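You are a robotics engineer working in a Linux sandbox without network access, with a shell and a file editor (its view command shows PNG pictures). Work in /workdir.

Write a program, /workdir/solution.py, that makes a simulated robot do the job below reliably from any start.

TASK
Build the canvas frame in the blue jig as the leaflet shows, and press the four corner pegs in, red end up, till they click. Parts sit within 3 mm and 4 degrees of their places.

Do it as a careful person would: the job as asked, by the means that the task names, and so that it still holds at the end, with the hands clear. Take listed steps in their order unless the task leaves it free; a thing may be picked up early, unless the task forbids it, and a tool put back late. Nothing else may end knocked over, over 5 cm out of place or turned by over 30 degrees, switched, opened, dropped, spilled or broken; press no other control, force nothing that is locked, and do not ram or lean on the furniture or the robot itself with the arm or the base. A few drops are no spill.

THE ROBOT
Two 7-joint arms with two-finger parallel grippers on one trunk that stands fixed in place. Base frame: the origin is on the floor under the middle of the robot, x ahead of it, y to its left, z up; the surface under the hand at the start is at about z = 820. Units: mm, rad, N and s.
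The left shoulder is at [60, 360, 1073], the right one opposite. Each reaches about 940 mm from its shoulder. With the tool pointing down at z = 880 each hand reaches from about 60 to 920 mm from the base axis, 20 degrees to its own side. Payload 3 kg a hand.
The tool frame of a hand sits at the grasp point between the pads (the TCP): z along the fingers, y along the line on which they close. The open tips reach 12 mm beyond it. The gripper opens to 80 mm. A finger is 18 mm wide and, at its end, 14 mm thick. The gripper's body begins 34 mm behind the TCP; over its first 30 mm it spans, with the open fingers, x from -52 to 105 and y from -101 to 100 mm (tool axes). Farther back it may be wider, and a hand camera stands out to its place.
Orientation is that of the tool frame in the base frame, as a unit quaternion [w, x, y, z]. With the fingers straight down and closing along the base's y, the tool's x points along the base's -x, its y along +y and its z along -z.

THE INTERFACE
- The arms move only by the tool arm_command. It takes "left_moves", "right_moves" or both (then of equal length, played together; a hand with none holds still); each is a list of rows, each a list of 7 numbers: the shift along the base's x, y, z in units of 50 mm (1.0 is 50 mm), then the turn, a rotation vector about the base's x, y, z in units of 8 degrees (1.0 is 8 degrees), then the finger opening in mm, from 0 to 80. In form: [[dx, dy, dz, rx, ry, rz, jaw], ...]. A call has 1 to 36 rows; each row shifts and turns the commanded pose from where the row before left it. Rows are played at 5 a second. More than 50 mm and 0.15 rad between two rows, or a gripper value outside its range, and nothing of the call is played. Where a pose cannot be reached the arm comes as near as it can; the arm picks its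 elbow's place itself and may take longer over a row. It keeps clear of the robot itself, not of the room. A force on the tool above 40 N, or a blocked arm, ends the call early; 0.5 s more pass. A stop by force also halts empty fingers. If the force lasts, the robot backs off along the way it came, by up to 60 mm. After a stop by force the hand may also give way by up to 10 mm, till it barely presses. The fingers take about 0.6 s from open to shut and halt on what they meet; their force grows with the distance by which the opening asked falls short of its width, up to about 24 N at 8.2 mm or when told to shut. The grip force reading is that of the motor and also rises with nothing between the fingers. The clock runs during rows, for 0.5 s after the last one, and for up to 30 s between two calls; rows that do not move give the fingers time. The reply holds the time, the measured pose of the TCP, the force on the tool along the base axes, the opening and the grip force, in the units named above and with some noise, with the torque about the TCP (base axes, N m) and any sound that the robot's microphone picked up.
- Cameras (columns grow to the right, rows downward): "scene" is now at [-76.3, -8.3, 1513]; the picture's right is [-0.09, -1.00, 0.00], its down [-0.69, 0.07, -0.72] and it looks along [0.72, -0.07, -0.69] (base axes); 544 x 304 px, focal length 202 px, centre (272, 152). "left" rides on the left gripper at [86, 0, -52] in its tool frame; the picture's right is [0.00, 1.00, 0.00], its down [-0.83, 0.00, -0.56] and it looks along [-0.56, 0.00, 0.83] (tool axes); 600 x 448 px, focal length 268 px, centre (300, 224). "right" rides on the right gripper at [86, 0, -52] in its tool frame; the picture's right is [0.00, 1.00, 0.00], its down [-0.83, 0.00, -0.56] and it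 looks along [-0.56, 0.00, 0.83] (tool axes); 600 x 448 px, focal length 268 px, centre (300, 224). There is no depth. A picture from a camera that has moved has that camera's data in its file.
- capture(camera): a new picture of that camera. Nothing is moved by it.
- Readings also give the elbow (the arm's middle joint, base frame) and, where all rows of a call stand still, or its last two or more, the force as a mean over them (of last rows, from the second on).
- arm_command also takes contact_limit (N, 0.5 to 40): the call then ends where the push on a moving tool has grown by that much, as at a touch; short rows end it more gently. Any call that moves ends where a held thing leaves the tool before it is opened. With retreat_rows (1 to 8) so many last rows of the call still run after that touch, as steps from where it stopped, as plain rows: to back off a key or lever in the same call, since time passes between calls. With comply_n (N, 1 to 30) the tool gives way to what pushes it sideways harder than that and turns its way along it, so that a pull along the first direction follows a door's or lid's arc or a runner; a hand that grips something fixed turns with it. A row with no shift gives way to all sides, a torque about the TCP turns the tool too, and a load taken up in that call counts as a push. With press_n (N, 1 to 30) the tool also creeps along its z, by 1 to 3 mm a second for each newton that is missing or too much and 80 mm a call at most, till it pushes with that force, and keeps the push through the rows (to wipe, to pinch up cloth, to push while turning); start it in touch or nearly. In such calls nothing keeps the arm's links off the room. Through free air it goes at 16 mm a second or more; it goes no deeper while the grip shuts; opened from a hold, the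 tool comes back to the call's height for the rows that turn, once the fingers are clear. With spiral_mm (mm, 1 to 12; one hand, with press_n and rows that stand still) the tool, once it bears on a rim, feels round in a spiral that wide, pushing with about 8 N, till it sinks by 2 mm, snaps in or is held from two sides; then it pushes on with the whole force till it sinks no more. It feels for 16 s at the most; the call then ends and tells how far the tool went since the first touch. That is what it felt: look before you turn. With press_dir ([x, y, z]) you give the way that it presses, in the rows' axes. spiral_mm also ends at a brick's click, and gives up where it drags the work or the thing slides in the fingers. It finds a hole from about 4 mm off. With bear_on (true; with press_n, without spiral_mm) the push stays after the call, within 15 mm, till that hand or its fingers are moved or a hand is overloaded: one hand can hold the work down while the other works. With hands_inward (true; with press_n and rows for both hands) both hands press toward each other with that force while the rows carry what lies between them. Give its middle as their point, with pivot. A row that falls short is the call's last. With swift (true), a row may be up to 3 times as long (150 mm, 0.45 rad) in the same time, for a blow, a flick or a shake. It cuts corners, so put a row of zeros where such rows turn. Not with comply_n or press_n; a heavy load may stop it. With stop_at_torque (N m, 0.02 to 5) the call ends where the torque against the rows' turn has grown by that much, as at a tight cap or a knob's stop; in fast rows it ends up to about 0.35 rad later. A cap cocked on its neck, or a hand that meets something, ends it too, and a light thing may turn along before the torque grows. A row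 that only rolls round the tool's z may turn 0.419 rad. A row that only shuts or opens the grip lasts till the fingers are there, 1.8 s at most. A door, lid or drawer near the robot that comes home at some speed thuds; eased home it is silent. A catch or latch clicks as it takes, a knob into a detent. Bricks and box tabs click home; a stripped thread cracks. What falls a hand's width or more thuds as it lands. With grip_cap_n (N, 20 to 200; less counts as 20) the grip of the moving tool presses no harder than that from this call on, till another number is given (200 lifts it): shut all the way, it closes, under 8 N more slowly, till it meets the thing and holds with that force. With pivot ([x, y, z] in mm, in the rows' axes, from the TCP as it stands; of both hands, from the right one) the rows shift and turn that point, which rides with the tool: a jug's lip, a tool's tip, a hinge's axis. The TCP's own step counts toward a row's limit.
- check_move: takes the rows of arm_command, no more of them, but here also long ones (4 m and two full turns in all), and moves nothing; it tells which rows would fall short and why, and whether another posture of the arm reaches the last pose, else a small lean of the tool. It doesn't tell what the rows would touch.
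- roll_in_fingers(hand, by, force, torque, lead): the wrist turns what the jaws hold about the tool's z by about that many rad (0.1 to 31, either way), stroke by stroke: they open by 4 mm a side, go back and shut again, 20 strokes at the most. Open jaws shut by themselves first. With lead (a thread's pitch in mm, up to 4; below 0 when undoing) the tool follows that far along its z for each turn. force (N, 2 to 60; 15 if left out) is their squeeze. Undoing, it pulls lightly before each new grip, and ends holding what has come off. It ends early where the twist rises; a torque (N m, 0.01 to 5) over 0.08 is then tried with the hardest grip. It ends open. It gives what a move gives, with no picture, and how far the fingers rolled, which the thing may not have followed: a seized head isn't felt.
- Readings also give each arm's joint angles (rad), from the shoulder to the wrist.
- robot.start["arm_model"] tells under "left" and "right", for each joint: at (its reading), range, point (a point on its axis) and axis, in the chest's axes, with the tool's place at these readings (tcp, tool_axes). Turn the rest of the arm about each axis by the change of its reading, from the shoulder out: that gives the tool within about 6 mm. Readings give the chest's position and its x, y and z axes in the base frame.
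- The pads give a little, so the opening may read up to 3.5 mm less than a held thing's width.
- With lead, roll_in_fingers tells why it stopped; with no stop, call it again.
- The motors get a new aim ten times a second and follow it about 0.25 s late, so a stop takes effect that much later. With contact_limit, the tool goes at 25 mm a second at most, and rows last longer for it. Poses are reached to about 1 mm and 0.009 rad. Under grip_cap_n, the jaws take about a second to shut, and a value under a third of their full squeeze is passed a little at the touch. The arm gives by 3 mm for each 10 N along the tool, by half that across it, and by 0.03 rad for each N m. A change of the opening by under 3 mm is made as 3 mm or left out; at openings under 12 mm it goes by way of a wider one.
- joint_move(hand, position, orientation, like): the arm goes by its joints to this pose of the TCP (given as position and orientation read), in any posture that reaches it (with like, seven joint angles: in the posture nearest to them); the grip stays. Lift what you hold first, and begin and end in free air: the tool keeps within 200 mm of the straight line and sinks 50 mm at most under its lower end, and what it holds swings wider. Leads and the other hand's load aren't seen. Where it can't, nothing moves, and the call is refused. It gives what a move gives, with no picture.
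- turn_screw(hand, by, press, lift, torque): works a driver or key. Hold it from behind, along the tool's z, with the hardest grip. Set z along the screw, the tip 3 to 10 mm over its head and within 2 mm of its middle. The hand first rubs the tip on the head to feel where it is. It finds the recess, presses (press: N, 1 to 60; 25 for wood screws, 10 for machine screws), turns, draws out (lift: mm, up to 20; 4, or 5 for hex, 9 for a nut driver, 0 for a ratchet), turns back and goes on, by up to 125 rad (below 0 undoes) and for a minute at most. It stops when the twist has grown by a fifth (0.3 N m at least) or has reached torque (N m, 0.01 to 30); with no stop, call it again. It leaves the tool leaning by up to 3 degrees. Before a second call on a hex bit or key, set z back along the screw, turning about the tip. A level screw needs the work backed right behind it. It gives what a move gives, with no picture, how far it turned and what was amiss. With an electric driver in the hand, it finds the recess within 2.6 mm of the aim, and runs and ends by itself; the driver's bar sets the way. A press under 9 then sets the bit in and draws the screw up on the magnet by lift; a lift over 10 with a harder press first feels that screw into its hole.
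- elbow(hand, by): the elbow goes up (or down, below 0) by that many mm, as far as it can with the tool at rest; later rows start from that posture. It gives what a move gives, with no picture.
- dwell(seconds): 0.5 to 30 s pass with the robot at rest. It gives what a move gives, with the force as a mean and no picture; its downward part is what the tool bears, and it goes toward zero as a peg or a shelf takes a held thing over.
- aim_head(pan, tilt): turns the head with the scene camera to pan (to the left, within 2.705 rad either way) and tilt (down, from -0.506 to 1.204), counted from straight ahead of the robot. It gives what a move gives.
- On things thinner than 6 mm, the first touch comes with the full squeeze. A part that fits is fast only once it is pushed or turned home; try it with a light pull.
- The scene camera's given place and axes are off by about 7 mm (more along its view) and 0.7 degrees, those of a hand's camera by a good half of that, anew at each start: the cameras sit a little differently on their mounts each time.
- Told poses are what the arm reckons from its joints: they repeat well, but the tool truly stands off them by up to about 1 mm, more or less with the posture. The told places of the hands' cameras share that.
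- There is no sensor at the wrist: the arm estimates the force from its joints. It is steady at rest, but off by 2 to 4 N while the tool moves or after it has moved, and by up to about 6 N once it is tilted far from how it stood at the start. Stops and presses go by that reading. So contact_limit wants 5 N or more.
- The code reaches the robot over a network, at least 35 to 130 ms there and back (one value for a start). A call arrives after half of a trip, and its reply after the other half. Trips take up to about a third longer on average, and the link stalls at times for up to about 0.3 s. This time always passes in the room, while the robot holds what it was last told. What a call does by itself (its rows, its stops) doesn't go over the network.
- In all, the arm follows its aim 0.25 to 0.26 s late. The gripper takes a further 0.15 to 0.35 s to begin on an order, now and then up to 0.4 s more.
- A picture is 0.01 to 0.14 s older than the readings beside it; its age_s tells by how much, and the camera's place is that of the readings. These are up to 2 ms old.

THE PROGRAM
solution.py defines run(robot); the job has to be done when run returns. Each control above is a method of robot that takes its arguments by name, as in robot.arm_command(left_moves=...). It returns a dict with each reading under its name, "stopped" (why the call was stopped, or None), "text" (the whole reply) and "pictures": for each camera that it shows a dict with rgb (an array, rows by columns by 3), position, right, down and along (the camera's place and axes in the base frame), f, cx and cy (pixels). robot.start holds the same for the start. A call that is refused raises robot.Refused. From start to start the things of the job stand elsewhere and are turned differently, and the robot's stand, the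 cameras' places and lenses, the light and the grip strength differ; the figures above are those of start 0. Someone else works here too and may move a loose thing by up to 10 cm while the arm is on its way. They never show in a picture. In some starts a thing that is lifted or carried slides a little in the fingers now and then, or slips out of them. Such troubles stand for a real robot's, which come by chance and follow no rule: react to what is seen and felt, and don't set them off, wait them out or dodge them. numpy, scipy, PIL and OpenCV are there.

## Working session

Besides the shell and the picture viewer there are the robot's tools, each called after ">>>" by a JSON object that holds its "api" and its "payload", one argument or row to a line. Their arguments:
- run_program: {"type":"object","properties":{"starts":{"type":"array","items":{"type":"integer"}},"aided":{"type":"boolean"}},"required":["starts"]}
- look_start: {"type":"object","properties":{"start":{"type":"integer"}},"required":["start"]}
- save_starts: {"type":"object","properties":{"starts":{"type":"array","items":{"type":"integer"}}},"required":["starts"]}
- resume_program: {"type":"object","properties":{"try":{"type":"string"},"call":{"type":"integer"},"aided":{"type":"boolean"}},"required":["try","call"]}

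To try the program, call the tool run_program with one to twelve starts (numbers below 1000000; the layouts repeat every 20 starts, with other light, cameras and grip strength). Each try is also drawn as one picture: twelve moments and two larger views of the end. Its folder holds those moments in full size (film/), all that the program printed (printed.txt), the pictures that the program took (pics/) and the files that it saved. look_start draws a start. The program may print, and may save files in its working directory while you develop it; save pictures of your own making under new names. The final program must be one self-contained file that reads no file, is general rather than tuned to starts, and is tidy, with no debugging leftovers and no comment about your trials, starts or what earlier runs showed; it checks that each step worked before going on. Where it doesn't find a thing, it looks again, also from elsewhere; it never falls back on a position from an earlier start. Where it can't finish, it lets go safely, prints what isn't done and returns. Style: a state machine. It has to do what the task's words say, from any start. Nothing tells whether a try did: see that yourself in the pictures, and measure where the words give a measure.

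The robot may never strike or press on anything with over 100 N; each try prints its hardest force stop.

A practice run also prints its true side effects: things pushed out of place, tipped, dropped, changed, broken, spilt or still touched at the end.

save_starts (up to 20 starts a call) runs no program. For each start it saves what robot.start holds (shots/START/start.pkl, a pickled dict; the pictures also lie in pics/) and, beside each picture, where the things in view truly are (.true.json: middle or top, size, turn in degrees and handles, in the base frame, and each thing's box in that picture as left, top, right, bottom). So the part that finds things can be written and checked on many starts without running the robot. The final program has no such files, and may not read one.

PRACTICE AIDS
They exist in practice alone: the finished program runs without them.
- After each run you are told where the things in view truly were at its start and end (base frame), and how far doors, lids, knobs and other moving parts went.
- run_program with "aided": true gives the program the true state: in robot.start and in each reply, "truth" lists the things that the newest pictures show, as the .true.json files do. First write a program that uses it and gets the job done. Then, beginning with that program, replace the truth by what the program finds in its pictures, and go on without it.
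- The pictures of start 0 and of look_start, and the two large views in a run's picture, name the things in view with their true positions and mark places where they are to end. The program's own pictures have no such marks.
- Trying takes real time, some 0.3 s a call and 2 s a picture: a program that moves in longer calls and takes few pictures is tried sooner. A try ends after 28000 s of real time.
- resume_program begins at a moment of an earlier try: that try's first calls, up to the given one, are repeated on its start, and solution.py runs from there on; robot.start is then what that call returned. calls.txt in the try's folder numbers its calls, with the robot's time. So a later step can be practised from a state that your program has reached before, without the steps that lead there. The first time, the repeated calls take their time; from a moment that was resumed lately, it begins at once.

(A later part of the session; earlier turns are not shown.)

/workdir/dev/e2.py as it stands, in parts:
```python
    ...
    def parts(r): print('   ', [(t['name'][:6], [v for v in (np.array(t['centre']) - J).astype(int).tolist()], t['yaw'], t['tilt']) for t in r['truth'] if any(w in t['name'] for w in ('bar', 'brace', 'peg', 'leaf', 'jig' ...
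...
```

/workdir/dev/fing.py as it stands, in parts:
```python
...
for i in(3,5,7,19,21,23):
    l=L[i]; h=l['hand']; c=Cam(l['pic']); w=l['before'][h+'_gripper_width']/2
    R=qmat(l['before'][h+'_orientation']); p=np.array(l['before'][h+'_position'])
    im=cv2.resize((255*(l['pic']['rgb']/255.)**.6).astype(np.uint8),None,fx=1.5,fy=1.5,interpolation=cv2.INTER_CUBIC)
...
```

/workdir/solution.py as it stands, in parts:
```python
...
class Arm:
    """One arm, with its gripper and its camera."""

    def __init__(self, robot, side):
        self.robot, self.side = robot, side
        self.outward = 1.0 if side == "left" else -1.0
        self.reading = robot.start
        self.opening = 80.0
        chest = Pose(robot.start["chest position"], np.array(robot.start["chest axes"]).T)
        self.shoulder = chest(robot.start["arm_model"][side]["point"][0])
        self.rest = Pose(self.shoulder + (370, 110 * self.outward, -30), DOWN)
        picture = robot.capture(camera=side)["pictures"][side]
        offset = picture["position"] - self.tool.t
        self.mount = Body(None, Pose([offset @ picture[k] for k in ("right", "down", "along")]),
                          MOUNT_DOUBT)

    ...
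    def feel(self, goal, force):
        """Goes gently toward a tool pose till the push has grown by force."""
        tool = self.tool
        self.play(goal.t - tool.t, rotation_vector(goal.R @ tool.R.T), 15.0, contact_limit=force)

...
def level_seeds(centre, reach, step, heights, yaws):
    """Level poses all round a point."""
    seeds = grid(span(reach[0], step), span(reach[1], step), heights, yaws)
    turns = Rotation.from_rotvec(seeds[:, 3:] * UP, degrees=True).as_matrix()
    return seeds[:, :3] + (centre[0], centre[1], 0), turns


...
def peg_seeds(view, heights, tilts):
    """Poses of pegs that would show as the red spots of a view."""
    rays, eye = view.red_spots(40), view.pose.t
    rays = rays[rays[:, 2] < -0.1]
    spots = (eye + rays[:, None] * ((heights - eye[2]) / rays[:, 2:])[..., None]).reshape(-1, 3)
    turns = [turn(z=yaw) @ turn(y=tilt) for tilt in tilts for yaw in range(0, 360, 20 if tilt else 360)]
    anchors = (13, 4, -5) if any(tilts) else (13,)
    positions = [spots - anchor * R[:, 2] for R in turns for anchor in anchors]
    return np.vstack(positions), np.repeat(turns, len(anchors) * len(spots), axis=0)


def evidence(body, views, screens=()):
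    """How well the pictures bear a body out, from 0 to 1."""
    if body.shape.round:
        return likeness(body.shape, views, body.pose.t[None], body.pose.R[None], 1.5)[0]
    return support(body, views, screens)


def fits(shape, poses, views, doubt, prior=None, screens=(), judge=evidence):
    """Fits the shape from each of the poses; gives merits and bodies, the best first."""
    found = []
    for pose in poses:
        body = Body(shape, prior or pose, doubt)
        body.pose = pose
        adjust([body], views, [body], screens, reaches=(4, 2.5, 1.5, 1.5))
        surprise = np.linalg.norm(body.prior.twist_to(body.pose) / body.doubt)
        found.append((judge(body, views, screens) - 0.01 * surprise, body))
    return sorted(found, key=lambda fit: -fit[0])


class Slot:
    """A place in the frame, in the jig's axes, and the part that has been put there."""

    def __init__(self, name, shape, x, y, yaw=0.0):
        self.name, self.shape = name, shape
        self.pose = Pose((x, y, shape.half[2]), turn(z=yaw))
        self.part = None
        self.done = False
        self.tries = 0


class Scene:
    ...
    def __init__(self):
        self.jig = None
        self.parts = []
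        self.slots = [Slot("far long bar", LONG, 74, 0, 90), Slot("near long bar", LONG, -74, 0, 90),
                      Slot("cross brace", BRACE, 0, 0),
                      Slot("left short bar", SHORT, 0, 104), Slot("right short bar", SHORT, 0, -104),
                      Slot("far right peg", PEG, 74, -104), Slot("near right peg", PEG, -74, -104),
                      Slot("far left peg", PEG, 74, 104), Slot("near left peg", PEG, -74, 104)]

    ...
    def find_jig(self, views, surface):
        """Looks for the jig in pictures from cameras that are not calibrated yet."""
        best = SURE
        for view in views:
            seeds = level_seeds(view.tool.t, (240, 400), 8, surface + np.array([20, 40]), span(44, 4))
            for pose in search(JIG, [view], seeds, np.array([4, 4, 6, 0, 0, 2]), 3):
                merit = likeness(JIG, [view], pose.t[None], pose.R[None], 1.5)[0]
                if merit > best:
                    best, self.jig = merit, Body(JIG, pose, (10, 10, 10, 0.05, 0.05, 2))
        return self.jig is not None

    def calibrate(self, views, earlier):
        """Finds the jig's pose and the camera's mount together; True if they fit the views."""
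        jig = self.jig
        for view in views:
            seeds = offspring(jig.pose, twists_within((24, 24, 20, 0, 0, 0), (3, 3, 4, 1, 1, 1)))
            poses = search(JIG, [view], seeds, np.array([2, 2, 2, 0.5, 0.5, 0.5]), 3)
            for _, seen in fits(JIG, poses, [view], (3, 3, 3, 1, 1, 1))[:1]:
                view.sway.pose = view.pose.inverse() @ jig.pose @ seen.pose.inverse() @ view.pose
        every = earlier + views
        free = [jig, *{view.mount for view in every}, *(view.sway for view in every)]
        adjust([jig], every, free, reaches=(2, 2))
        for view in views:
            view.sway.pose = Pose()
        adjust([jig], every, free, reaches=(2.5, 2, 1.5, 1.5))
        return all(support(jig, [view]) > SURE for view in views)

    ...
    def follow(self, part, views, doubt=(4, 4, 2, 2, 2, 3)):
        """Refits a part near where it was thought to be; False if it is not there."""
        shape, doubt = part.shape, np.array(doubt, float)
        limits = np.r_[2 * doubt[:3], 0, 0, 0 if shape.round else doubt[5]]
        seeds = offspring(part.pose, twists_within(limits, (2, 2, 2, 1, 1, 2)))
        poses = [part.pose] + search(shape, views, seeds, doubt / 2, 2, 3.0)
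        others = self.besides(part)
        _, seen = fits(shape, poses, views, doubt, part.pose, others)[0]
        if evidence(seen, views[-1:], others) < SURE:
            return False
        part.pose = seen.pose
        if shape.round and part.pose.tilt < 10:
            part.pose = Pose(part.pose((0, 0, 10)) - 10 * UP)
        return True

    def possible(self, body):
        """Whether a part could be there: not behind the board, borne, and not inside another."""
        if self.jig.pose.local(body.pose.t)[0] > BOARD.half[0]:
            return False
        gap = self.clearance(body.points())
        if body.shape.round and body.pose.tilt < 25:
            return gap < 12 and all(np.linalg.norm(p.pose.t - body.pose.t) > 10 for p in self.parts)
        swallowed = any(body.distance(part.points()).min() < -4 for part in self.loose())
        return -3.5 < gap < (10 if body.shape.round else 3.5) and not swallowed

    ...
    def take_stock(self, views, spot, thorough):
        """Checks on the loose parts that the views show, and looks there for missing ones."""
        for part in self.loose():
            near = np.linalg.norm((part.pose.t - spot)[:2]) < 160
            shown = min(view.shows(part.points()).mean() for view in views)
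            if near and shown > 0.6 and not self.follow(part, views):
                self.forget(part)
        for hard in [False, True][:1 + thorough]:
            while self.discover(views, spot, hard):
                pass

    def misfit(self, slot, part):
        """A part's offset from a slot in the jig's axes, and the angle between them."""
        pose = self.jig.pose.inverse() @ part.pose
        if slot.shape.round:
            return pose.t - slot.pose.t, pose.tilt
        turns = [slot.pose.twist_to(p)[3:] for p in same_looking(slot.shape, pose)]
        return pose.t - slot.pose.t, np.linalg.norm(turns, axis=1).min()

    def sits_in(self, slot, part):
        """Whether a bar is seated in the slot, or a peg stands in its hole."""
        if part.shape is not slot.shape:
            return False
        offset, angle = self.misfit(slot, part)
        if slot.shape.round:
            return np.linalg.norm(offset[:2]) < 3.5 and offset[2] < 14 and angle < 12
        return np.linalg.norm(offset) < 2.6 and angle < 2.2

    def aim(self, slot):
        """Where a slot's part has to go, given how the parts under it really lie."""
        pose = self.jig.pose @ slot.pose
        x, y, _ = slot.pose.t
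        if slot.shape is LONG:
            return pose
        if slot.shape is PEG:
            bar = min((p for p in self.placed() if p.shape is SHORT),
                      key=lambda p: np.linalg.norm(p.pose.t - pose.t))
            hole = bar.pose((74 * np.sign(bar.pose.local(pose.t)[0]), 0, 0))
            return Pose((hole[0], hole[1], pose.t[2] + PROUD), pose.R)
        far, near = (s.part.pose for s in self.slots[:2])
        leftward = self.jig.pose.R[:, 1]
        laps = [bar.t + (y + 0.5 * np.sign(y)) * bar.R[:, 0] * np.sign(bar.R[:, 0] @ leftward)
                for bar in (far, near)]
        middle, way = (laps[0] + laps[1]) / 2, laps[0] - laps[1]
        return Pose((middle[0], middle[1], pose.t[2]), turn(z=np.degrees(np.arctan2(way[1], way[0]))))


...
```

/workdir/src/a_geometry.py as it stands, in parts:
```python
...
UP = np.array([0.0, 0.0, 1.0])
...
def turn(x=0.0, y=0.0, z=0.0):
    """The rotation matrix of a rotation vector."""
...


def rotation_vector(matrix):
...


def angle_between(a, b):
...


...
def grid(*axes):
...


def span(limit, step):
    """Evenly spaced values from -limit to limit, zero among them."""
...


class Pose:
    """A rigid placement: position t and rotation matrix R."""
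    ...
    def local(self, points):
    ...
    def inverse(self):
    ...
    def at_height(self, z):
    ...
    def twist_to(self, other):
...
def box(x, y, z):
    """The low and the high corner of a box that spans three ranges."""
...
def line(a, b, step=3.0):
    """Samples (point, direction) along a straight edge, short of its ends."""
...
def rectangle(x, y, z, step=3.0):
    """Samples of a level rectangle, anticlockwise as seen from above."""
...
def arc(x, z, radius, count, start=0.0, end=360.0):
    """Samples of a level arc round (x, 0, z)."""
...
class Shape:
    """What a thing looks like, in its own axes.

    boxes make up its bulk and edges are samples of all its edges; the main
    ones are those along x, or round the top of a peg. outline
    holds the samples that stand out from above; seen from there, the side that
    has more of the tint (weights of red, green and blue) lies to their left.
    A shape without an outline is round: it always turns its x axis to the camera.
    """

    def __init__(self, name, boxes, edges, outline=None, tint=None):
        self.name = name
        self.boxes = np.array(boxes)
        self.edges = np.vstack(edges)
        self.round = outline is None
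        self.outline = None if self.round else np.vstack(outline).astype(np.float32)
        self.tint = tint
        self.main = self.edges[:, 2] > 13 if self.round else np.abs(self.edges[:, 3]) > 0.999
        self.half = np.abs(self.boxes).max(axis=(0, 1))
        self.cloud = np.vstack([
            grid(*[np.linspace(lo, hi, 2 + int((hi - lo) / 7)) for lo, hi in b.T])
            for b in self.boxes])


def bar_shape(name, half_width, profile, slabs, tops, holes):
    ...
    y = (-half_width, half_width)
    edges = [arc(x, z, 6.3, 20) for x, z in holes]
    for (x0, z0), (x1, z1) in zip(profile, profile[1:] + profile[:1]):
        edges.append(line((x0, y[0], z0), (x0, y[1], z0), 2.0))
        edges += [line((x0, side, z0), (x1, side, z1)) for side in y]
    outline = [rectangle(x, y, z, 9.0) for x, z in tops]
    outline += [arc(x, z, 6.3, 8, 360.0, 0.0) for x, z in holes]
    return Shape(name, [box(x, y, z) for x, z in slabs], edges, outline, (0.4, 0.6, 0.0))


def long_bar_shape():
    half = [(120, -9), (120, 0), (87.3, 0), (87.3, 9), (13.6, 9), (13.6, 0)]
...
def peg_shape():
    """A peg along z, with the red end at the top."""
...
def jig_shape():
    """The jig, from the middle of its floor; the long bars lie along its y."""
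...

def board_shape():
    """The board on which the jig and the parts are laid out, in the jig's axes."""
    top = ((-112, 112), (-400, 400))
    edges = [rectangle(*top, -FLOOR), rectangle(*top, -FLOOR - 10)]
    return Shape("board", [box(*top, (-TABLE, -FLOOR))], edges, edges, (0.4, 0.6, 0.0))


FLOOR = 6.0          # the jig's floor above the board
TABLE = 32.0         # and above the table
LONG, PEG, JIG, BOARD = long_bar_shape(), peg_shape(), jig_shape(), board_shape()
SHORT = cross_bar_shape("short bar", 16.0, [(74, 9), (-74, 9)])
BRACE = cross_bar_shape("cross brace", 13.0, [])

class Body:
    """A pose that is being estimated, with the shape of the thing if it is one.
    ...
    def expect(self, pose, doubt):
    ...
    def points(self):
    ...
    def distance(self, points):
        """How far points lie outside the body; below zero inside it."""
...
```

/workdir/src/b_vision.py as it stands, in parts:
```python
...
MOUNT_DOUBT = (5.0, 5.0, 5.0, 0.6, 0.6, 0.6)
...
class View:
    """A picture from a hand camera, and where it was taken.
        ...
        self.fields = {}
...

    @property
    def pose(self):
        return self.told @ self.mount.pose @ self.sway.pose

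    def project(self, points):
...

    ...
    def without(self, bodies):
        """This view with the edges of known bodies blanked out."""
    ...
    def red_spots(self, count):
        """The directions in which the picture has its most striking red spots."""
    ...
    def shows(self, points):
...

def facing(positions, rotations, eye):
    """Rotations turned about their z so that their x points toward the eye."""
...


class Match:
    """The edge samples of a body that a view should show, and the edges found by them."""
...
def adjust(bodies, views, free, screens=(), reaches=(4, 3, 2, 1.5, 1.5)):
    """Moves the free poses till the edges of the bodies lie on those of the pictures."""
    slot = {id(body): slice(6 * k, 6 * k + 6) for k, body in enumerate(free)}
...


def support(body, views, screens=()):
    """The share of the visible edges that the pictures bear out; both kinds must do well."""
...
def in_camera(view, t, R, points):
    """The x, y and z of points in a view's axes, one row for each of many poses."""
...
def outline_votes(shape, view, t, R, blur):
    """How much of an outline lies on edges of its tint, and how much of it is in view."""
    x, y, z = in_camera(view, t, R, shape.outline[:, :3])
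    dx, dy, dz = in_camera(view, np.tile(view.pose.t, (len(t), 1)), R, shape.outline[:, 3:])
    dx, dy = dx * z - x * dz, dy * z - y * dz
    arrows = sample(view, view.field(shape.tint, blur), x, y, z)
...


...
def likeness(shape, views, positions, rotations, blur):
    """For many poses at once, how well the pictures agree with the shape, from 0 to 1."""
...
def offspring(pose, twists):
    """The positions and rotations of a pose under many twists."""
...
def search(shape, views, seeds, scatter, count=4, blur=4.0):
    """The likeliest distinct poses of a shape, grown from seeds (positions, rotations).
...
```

```bash
cd /workdir; rm -rf src_v2; cp -r src src_v2; python3 - <<'E'
import re
def sub(path, old, new):
    s=open(path).read(); assert s.count(old)==1,(path,old[:60],s.count(old)); open(path,'w').write(s.replace(old,new))
A='src/a_geometry.py'
sub(A,'''    boxes make up its bulk and edges are samples of all its edges; the main
    ones are those along x, or round the top of a peg. outline
    holds the samples that stand out from above; seen from there, the side that
    has more of the tint (weights of red, green and blue) lies to their left.
    A shape without an outline is round: it always turns its x axis to the camera.
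    """

    def __init__(self, name, boxes, edges, outline=None, tint=None):
''','''    boxes make up its bulk and edges are samples of all its edges; the main ones
    are those along x, or round the top of a peg. outline holds the samples that
    stand out from above, and flank those that do so when y points up. Seen from
    there, the side that has more of the tint (weights of red, green and blue)
    lies to their left. A shape without an outline is round about its z.
    """

    def __init__(self, name, boxes, edges, outline=None, tint=None, flank=None):
''')
sub(A,'''        self.tint = tint
''','''        self.flank = flank and np.vstack(flank).astype(np.float32)
        self.tint = tint
''')
sub(A,'''    edges = [arc(x, z, 6.3, 20) for x, z in holes]
''','''    edges, flank = [arc(x, z, 6.3, 20) for x, z in holes], []
''')
sub(A,'''        edges += [line((x0, side, z0), (x1, side, z1)) for side in y]
''','''        edges += [line((x0, side, z0), (x1, side, z1)) for side in y]
        flank.append(line((x1, y[1], z1), (x0, y[1], z0), 9.0 if z0 == z1 else 3.0))
''')
sub(A,'''edges, outline, (0.4, 0.6, 0.0))


def long''','''edges, outline, (0.4, 0.6, 0.0), flank)


def long''')
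sub(A,'''def board_shape():
    """The board on which the jig and the parts are laid out, in the jig's axes."""
    top = ((-112, 112), (-400, 400))
    edges = [rectangle(*top, -FLOOR), rectangle(*top, -FLOOR - 10)]
    return Shape("board", [box(*top, (-TABLE, -FLOOR))], edges, edges, (0.4, 0.6, 0.0))
''','''def slab_shape(name, half_x, half_y, z):
    top = ((-half_x, half_x), (-half_y, half_y))
    edges = [rectangle(*top, z[1]), rectangle(*top, z[1] - 9)]
    return Shape(name, [box(*top, z)], edges, edges)
''')
sub(A,'''LONG, PEG, JIG, BOARD = long_bar_shape(), peg_shape(), jig_shape(), board_shape()
''','''BOARD = slab_shape("board", 112, 400, (-TABLE, -FLOOR))
RACK = slab_shape("peg rack", 14, 102, (-FLOOR, 9 - FLOOR))
LONG, PEG, JIG = long_bar_shape(), peg_shape(), jig_shape()
''')
sub(A,'''    @property
    def yaw(self):
        return np.degrees(np.arctan2(self.R[1, 0], self.R[0, 0]))
''','''    def angle_to(self, other):
        return np.linalg.norm(self.twist_to(other)[3:])

    @property
    def yaw(self):
        """How far the y axis is turned about the vertical."""
        return np.degrees(np.arctan2(-self.R[0, 1], self.R[1, 1]))
''')
B='src/b_vision.py'
sub(B,'''    x, y, z = in_camera(view, t, R, shape.outline[:, :3])
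    dx, dy, dz = in_camera(view, np.tile(view.pose.t, (len(t), 1)), R, shape.outline[:, 3:])
''','''    outline = shape.flank if R[0, 2, 1] > 0.9 else shape.outline
    x, y, z = in_camera(view, t, R, outline[:, :3])
    dx, dy, dz = in_camera(view, np.tile(view.pose.t, (len(t), 1)), R, outline[:, 3:])
''')
E
cat > src/c_arm.py <<'E'


# -------------------------------------------------------------------- arms

DOWN = np.diag([-1.0, 1.0, -1.0])   # fingers down, camera on the robot's side
TIP = 12.0                          # the fingertips beyond the TCP
WRIST = 207.0                       # the wrist behind the TCP
REACH = 795.0                       # from the shoulder to the wrist


def hand_points(opening):
    """Points on the fingers, under the hand's body and round the wrist, in the tool's axes."""
    w = opening / 2
    pad = grid(span(9, 4.5), w + np.linspace(0, 14, 4), np.linspace(-8, TIP, 5))
    stem = grid(span(9, 9), w + np.array([8, 16, 24]), (-28, -18))
    palm = grid(np.linspace(-52, 105, 12), span(101, 13), (-34,))
    fingers = np.vstack([pad, stem])
    return np.vstack([fingers, fingers * (1, -1, 1), palm, arc(0, -WRIST, 25, 12)[:, :3]])


class Arm:
    """One arm, with its gripper and its camera."""

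    def __init__(self, robot, side):
        self.robot, self.side = robot, side
        self.outward = 1.0 if side == "left" else -1.0
        self.reading = robot.start
        self.opening = 80.0
        chest = Pose(robot.start["chest position"], np.array(robot.start["chest axes"]).T)
        self.shoulder = chest(robot.start["arm_model"][side]["point"][0])
        self.rest = Pose(self.shoulder + (370, 110 * self.outward, -30), DOWN)
        picture = robot.capture(camera=side)["pictures"][side]
        offset = picture["position"] - self.tool.t
        self.mount = Body(None, Pose([offset @ picture[k] for k in ("right", "down", "along")]),
                          MOUNT_DOUBT)

    @property
    def tool(self):
        w, x, y, z = self.reading[self.side + "_orientation"]
        return Pose(self.reading[self.side + "_position"],
                    Rotation.from_quat([x, y, z, w]).as_matrix())

    @property
    def width(self):
        return self.reading[self.side + "_gripper_width"]

    def stretch(self, point, along=-UP):
        """How far out the wrist is when the fingers point along a direction at a point."""
        return np.linalg.norm((point - WRIST * along - self.shoulder)[:2])

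    def heading(self, tool):
        """A tool pose's yaw, counted the way that the wrist has to turn to get there."""
        return ((tool.yaw * self.outward + 240) % 360 - 240) * self.outward

    def can_take(self, tool):
        """Whether the arm reaches a tool pose and its wrist bends and turns that far."""
        lean, yaw = angle_between(tool.R[:, 2], -UP), self.heading(tool) * self.outward
        turns = -190 < yaw < 70 if lean < 25 else lean < 56 and abs(yaw) < 45
        return turns and self.stretch(tool.t, tool.R[:, 2]) <= REACH

    def blend(self, start, end, share):
        """The tool pose so far along the way from start to end."""
        spin = self.heading(end) - self.heading(start)
        lean = rotation_vector(turn(z=-spin) @ end.R @ start.R.T)
        return Pose(start.t + share * (end.t - start.t),
                    turn(z=share * spin) @ turn(*share * lean) @ start.R)

    def play(self, goals=(), speed=200.0, still=2, **options):
        """Takes the tool through poses in straight lines; True if nothing stopped it."""
        rows, poses = [], [self.tool, *goals]
        for start, end in zip(poses, goals):
            shift, spin = end.t - start.t, rotation_vector(end.R @ start.R.T)
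            count = int(np.ceil(max(np.linalg.norm(shift) * 5 / speed, np.linalg.norm(spin) / 7)))
            rows += [np.r_[shift / 50, spin / 8] / max(count, 1)] * count
        rows = [row.tolist() + [self.opening] for row in rows + [np.zeros(6)] * still]
        for k in range(0, len(rows), 36):
            moves = {self.side + "_moves": rows[k:k + 36]}
            self.reading = self.robot.arm_command(**moves, **options)
            if self.reading["stopped"]:
                return False
        return True

    def move(self, *goals, **options):
        """Goes through tool poses and makes good any miss of the last; True if it got there."""
        for way in (goals, goals[-1:], goals[-1:]):
            if not self.play(way, **options):
                return False
            if np.linalg.norm(self.tool.t - way[-1].t) < 2.0 and self.tool.angle_to(way[-1]) < 1.2:
                return True
        return False

    def feel(self, goal, force):
        """Goes gently toward a tool pose till the push has grown by force."""
        self.play([goal], 15.0, contact_limit=force)

    def set_opening(self, opening):
        self.opening = float(opening)
        self.play(still=4, grip_cap_n=200)

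    def wait(self, seconds):
        self.reading = self.robot.dwell(seconds=seconds)

    def look(self):
        picture = self.robot.capture(camera=self.side)["pictures"][self.side]
        return View(picture, self.tool, self.width, self.mount)
E
cat > src/d_scene.py <<'E'


# ------------------------------------------------------------------- scene

STOCK = {LONG: 2, BRACE: 1, SHORT: 2, PEG: 4}
SURE = 0.45                         # the evidence for a thing where it was expected,
VERY_SURE = 0.62                    # and where it was not
PROUD = 7.0                         # a peg in its hole before it is pressed, above its seat
SEATED_DOUBT = (0.4, 0.4, 0.15, 0.1, 0.1, 0.2)
ON_SIDE = turn(x=90)                # a bar with its y up
LYING = turn(z=180) @ turn(y=-90)   # a peg with its x up and its red end away from the robot


def level_seeds(centre, reach, step, heights, yaws):
    """Level poses all round a point."""
    seeds = grid(span(reach[0], step), span(reach[1], step), heights, yaws)
    turns = Rotation.from_rotvec(seeds[:, 3:] * UP, degrees=True).as_matrix()
    return seeds[:, :3] + (centre[0], centre[1], 0), turns


def twists_within(limits, steps):
    return grid(*[span(limit, step) for limit, step in zip(limits, steps)])


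def same_looking(shape, pose):
    """The poses, with the same side up, in which a shape looks as it does in this one."""
    step = 360 if pose.tilt > 45 else 10 if shape.round else 180
    return [pose @ Pose(R=turn(z=a)) for a in range(0, 360, step)]


def peg_seeds(view, heights, tilt):
    """Poses of pegs that would show as the red spots of a view."""
    rays, eye = view.red_spots(40), view.pose.t
    rays = rays[rays[:, 2] < -0.1]
    spots = (eye + rays[:, None] * ((heights - eye[2]) / rays[:, 2:])[..., None]).reshape(-1, 3)
    turns = [turn(z=yaw) @ turn(y=tilt) for yaw in range(0, 360, 20 if tilt else 360)]
    anchors = (13, 4, -5) if tilt else (13,)
    positions = [spots - anchor * R[:, 2] for R in turns for anchor in anchors]
    return np.vstack(positions), np.repeat(turns, len(anchors) * len(spots), axis=0)


def evidence(body, views, screens=()):
    """How well the pictures bear a body out, from 0 to 1."""
    if body.shape.round:
        return likeness(body.shape, views, body.pose.t[None], body.pose.R[None], 1.5)[0]
    return support(body, views, screens)


def fits(shape, poses, views, doubt, prior=None, screens=(), judge=evidence):
    """Fits the shape from each of the poses; gives merits and bodies, the best first."""
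    found = []
    for pose in poses:
        body = Body(shape, prior or pose, doubt)
        body.pose = pose
        adjust([body], views, [body], screens, reaches=(4, 2.5, 1.5, 1.5))
        surprise = np.linalg.norm(body.prior.twist_to(body.pose) / body.doubt)
        found.append((judge(body, views, screens) - 0.01 * surprise, body))
    return sorted(found, key=lambda fit: -fit[0])


class Slot:
    """A place in the frame, in the jig's axes, and the part that has been put there."""

    def __init__(self, name, shape, x, y, yaw=0.0):
        self.name, self.shape = name, shape
        self.pose = Pose((x, y, shape.half[2]), turn(z=yaw))
        self.part = None
        self.done = False
        self.tries = 0


class Scene:
    """What is known of the jig, the board under it, the peg rack and the parts."""

    def __init__(self):
        self.jig = self.board = self.rack = None
        self.parts = []
        self.slots = [Slot("far long bar", LONG, 74, 0, 90), Slot("near long bar", LONG, -74, 0, 90),
                      Slot("cross brace", BRACE, 0, 0),
                      Slot("left short bar", SHORT, 0, 104), Slot("right short bar", SHORT, 0, -104),
                      Slot("far right peg", PEG, 74, -104), Slot("near right peg", PEG, -74, -104),
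                      Slot("far left peg", PEG, 74, 104), Slot("near left peg", PEG, -74, 104)]

    @property
    def floor(self):
        return self.jig.pose.t[2]

    def placed(self):
        return [slot.part for slot in self.slots if slot.part]

    def loose(self):
        return [part for part in self.parts if part not in self.placed()]

    def besides(self, part):
        bodies = [self.board, self.jig, self.rack] + self.parts
        return [body for body in bodies if body and body is not part]

    def missing(self):
        shapes = [part.shape for part in self.parts]
        return [shape for shape, count in STOCK.items() if shapes.count(shape) < count]

    def forget(self, part):
        self.parts = [other for other in self.parts if other is not part]
        for slot in self.slots:
            if slot.part is part:
                slot.part, slot.done = None, False

    def clearance(self, points, ignored=None):
        """The least distance from points to the table and to what is known to be on it."""
        gaps = [body.distance(points).min() for body in self.besides(ignored)]
        return min(gaps + [points[:, 2].min() - self.floor + TABLE])

    # The jig

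    def find_jig(self, views, surface):
        """Looks for the jig in pictures from cameras that are not calibrated yet."""
        best = SURE
        for view in views:
            seeds = level_seeds(view.tool.t, (240, 400), 8, surface + np.array([20, 40]), span(44, 4))
            for pose in search(JIG, [view], seeds, np.array([4, 4, 6, 0, 0, 2]), 3):
                merit = likeness(JIG, [view], pose.t[None], pose.R[None], 1.5)[0]
                if merit > best:
                    best, self.jig = merit, Body(JIG, pose, (10, 10, 10, 0.05, 0.05, 2))
                    self.board = Body(BOARD, pose)
        return self.jig is not None

    def calibrate(self, views, earlier):
        """Finds the jig's pose and the camera's mount together; True if they fit the views."""
        jig = self.jig
        for view in views:
            seeds = offspring(jig.pose, twists_within((24, 24, 20, 0, 0, 0), (3, 3, 4, 1, 1, 1)))
            poses = search(JIG, [view], seeds, np.array([2, 2, 2, 0.5, 0.5, 0.5]), 3)
            for _, seen in fits(JIG, poses, [view], (3, 3, 3, 1, 1, 1))[:1]:
                view.sway.pose = view.pose.inverse() @ jig.pose @ seen.pose.inverse() @ view.pose
        every = earlier + views
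        free = [jig, *{view.mount for view in every}, *(view.sway for view in every)]
        adjust([jig], every, free, reaches=(2, 2))
        for view in views:
            view.sway.pose = Pose()
        adjust([jig], every, free, reaches=(2.5, 2, 1.5, 1.5))
        self.board.pose = jig.pose
        return all(support(jig, [view]) > SURE for view in views)

    def register(self, view):
        """Corrects a view's sway and the seated bars by the frame; False if that has moved."""
        bars = [part for part in self.placed() if not part.shape.round]
        for bar in bars:
            bar.expect(bar.pose, SEATED_DOUBT)
        others = [part for part in self.parts if part not in bars]
        adjust([self.jig] + bars, [view], [view.sway] + bars, others, reaches=(3, 2, 1.5))
        return not any(self.belied(body, view) for body in [self.jig] + bars)

    def belied(self, body, view):
        """Whether a view should show a good deal of a body, and does not."""
        others = self.besides(body)
        shown = len(Match(body, view, others, 1.0).kept)
        return shown > 80 and support(body, [view], others) < 0.25

    def refind_frame(self, view):
        """Finds the jig again, and forgets those parts of the frame that are no longer in it."""
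        jig, view.sway.pose = self.jig, Pose()
        seeds = offspring(jig.pose, twists_within((110, 110, 0, 0, 0, 30), (5, 5, 1, 1, 1, 3)))
        poses = [jig.pose] + search(JIG, [view], seeds, np.array([3, 3, 0, 0, 0, 2]), 3)
        _, seen = fits(JIG, poses, [view], (3, 3, 0.3, 0.05, 0.05, 2))[0]
        shift = seen.pose @ jig.pose.inverse()
        for body in [jig] + self.placed():
            body.pose = shift @ body.pose
        self.register(view)
        for part in self.placed():
            if self.belied(part, view):
                self.forget(part)

    # The parts

    def settle(self, part):
        """Evens out the pose of a part by how it must rest; what is on its side has x or y up."""
        pose = part.pose
        if not part.shape.round:
            pose = pose @ Pose(R=turn(z=180 * (pose.R[2, 1] < -0.5)))
        elif pose.tilt < 10:
            pose = Pose(pose((0, 0, 10)) - 10 * UP)
        else:
            pose = Pose(pose.t, facing(pose.t, pose.R, pose.t + UP))
            gap = self.clearance(pose.t[None] - 6 * UP, part)
            if abs(pose.tilt - 90) < 12 and abs(gap) < 4:
                pose = Pose(pose.t - gap * UP, turn(z=pose.yaw) @ turn(y=-90))
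        part.pose = pose

    def follow(self, part, views, doubt=(4, 4, 2, 2, 2, 3)):
        """Refits a part near where it was thought to be; False if it is not there.

        The doubt is in the room's axes. A peg that lies is tried both ways round.
        """
        shape, others, found = part.shape, self.besides(part), []
        lying = shape.round and part.pose.tilt > 60
        doubt = (np.reshape(doubt, (2, 3)) @ np.abs(part.pose.R)).ravel() * (1 + lying * np.repeat((0, 1), 3))
        limits = np.r_[2 * doubt[:3], doubt[3:] * (np.abs(part.pose.R[2]) > 0.8)]
        limits[5] *= not shape.round
        for flip in (0, 180)[:1 + lying]:
            prior = part.pose @ Pose(R=turn(x=flip))
            seeds = offspring(prior, twists_within(limits, [2] * 6))
            poses = [prior] + search(shape, views, seeds, doubt / 2, 2, 3.0)
            found += fits(shape, poses, views, doubt, prior, others)
        _, seen = max(found, key=lambda fit: fit[0])
        if evidence(seen, views[-1:], others) < SURE:
            return False
        part.pose = seen.pose
        self.settle(part)
        return True

    def possible(self, body):
        """Whether a part could be there: not behind the board, borne, and not inside another."""
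        if self.board.pose.local(body.pose.t)[0] > BOARD.half[0]:
            return False
        gap = self.clearance(body.points())
        if body.shape.round and any(np.linalg.norm(p.pose.t - body.pose.t) < 10 for p in self.parts):
            return False
        if body.shape.round and body.pose.tilt < 25:
            return gap < 12
        swallowed = any(body.distance(part.points()).min() < -4 for part in self.loose())
        return -3.5 < gap < (6 if body.shape.round else 3.5) and not swallowed

    def candidates(self, shape, views, spot, tilt, thorough):
        """Poses round a spot in which a shape may lie, so far tilted."""
        if shape.round:
            t, R = peg_seeds(views[-1], self.floor + np.arange(-TABLE + 5, 55, 3), tilt)
            near = np.linalg.norm((t - spot)[:, :2], axis=1) < 200
            lean = 10 if tilt else 2
            return search(shape, views, (t[near], R[near]), np.array([2, 2, 2, lean, lean, 0]), 10, 3.0)
        rests = [-FLOOR] if not thorough else [-FLOOR, 4, 18] if tilt else [-FLOOR, 0, 6, 12, 19]
        heights = self.floor + np.array(rests) + np.abs(turn(x=tilt)[2]) @ shape.half
        t, R = level_seeds(spot, (130, 150), 5, heights, np.arange(0, 360 if tilt else 180, 4))
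        scatter = (3, 3, 1, 0, 0, 2) if not thorough else (3, 3, 3, 4, 3, 3) if tilt else (3, 3, 4, 10, 4, 2)
        return search(shape, views, (t, R @ turn(x=tilt)), np.array(scatter), 10)

    def discover(self, views, spot, thorough):
        """Looks round a spot for missing parts, if thorough for tilted ones too; True if it found any."""
        known, found = self.besides(None), []
        views = [view.without(known) for view in views]
        for shape, tilt in product(self.missing(), (0, 45, 90) if thorough else (0,)):
            poses = self.candidates(shape, views, spot, tilt, thorough)
            found += fits(shape, poses, views, (4, 4, 4, 5, 5, 4), None, known)
        for merit, body in sorted(found, key=lambda fit: 0.03 * (10 < fit[1].pose.tilt < 80) - fit[0]):
            if merit >= VERY_SURE and body.shape in self.missing() and self.possible(body):
                self.parts.append(body)
                self.settle(body)
        return len(self.besides(None)) > len(known)

    def take_stock(self, views, spot, thorough):
        """Checks on the loose parts that the views show, and looks there for missing ones."""
        for part in self.loose():
            near = np.linalg.norm((part.pose.t - spot)[:2]) < 160
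            shown = min(view.shows(part.points()).mean() for view in views)
            if near and shown > 0.6 and not self.follow(part, views):
                self.forget(part)
        while self.discover(views, spot, thorough):
            pass
        pegs = [part.pose.t for part in self.parts if part.shape is PEG]
        if len(pegs) > 2 and not self.rack:
            self.rack = Body(RACK, Pose(np.median(pegs, axis=0), self.board.pose.R).at_height(self.floor))

    # The frame

    def misfit(self, slot, part):
        """A part's offset from a slot in the jig's axes, and the angle between them."""
        pose = self.jig.pose.inverse() @ part.pose
        if slot.shape.round:
            return pose.t - slot.pose.t, pose.tilt
        return pose.t - slot.pose.t, min(map(slot.pose.angle_to, same_looking(slot.shape, pose)))

    def sits_in(self, slot, part):
        """Whether a bar is seated in the slot, or a peg stands in its hole."""
        if part.shape is not slot.shape:
            return False
        offset, angle = self.misfit(slot, part)
        if slot.shape.round:
            return np.linalg.norm(offset[:2]) < 3.5 and offset[2] < 14 and angle < 12
        return np.linalg.norm(offset) < 2.6 and angle < 2.2

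    def aim(self, slot):
        """Where a slot's part has to go, given how the parts under it really lie."""
        pose = self.jig.pose @ slot.pose
        if slot.shape is LONG:
            return pose
        if slot.shape is PEG:
            bar = min((p for p in self.placed() if p.shape is SHORT),
                      key=lambda p: np.linalg.norm(p.pose.t - pose.t))
            hole = bar.pose((74 * np.sign(bar.pose.local(pose.t)[0]), 0, 0))
            return Pose((hole[0], hole[1], pose.t[2] + PROUD), pose.R)
        far, near = (s.part.pose for s in self.slots[:2])
        y, leftward = slot.pose.t[1], self.jig.pose.R[:, 1]
        laps = [bar.t + (y + 0.5 * np.sign(y)) * bar.R[:, 0] * np.sign(bar.R[:, 0] @ leftward)
                for bar in (far, near)]
        middle, way = (laps[0] + laps[1]) / 2, laps[0] - laps[1]
        return Pose((middle[0], middle[1], pose.t[2]), turn(z=np.degrees(np.arctan2(way[1], way[0]))))
E
cat dev/d1.py; cat dev/p1.py
```

```text
exec(open('/workdir/dev/lib.py').read())
_f=fits; NOW=[]
def fits(*a,**k):
    r=_f(*a,**k); NOW.extend(r); return r
def trial(name,L,jig,idx,spot,known=lambda b:False,modes=(False,True),extra=()):
    sc=Scene(); sc.jig=jig; views=[mkview(L[i]) for i in idx]; T=true_bodies(L[idx[-1]])
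    sc.parts=[b for b in T if known(b)]+list(extra)
    out=[]; t0=time.time()
    def desc(m,b):
        d=min([np.linalg.norm(t.pose.t-b.pose.t) for t in T if t.shape is b.shape]+[99])
        return f"{b.shape.name[:2]}{m:.2f}"+(f"({d:.1f})" if d<5 else "X"+(str(jig.pose.local(b.pose.t).round().astype(int)) if m>.45 else ''))
    for hard in modes:
        while True:
            NOW.clear(); ok=sc.discover(views,jig.pose(spot),hard)
            out+=[desc(m,b) for m,b in NOW if b in sc.parts]
            if not ok:
                rest=sorted([(m,b) for m,b in NOW if sc.possible(b)],key=lambda x:-x[0])
                out.append('/'+(desc(*rest[0]) if rest else '')+' |'); break
    print(name,idx,' '.join(out),f'{time.time()-t0:.0f}s',flush=True)
    return sc,views
if __name__=='__main__':
  for r in R8:
    L,jig=load(r)
    trial(r,L,jig,(12,13),(-15,265,0),modes=(False,)); trial(r,L,jig,(28,29),(-15,-265,0),modes=(False,))
  L,jig=load('009_start4')
  trial('009',L,jig,(7,8),(-15,-265,0)); trial('009',L,jig,(14,15),(-15,265,0))
  for i in range(42,64,2):
    c=jig.pose.local(L[i+1]['tool'][0]); trial('009',L,jig,(i,i+1),c*[1,1,0],known=lambda b:abs(b.pose.t[0]-645)<3 and b.shape is LONG)
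exec(open('/workdir/dev/lib.py').read())
ims=[]
for r in R8:
    L,jig=load(r); print(r,jig.pose.t)
    for i in (12,13,16,17):
        v=mkview(L[i]); pegs=[b for b in true_bodies(L[i]) if b.shape is PEG and v.shows(b.points()).all()]
        if not pegs: continue
        def col(p): 
            return cv2.remap(v.smooth,np.float32(v.project(np.array(p)))[None],None,cv2.INTER_LINEAR)[0].mean(0)
        def f(c): return f"{c.round().astype(int)} rg{np.log((c[0]+5)/(c[1]+5)):.2f} gb{np.log((c[1]+5)/(c[2]+5)):.2f}"
        b=pegs[len(pegs)//2]; P=Pose(b.pose.t,facing(b.pose.t,b.pose.R,v.pose.t))
        if i in (12,17): print(' ',i,'top',f(col(P([(0,0,14)]))),'body',f(col(P([(6,0,4),(5,2,6),(5,-2,6)]))),'rack',f(col(b.pose([(0,20,-5),(0,-20,-5)]))),'board',f(col(b.pose([(-40,20,-14),(-40,-20,-14)]))),'med',f(np.median(v.rgb.reshape(-1,3),0)))
        ims.append(crop(v,b.pose.t,35,4))
mont(ims,6)
```

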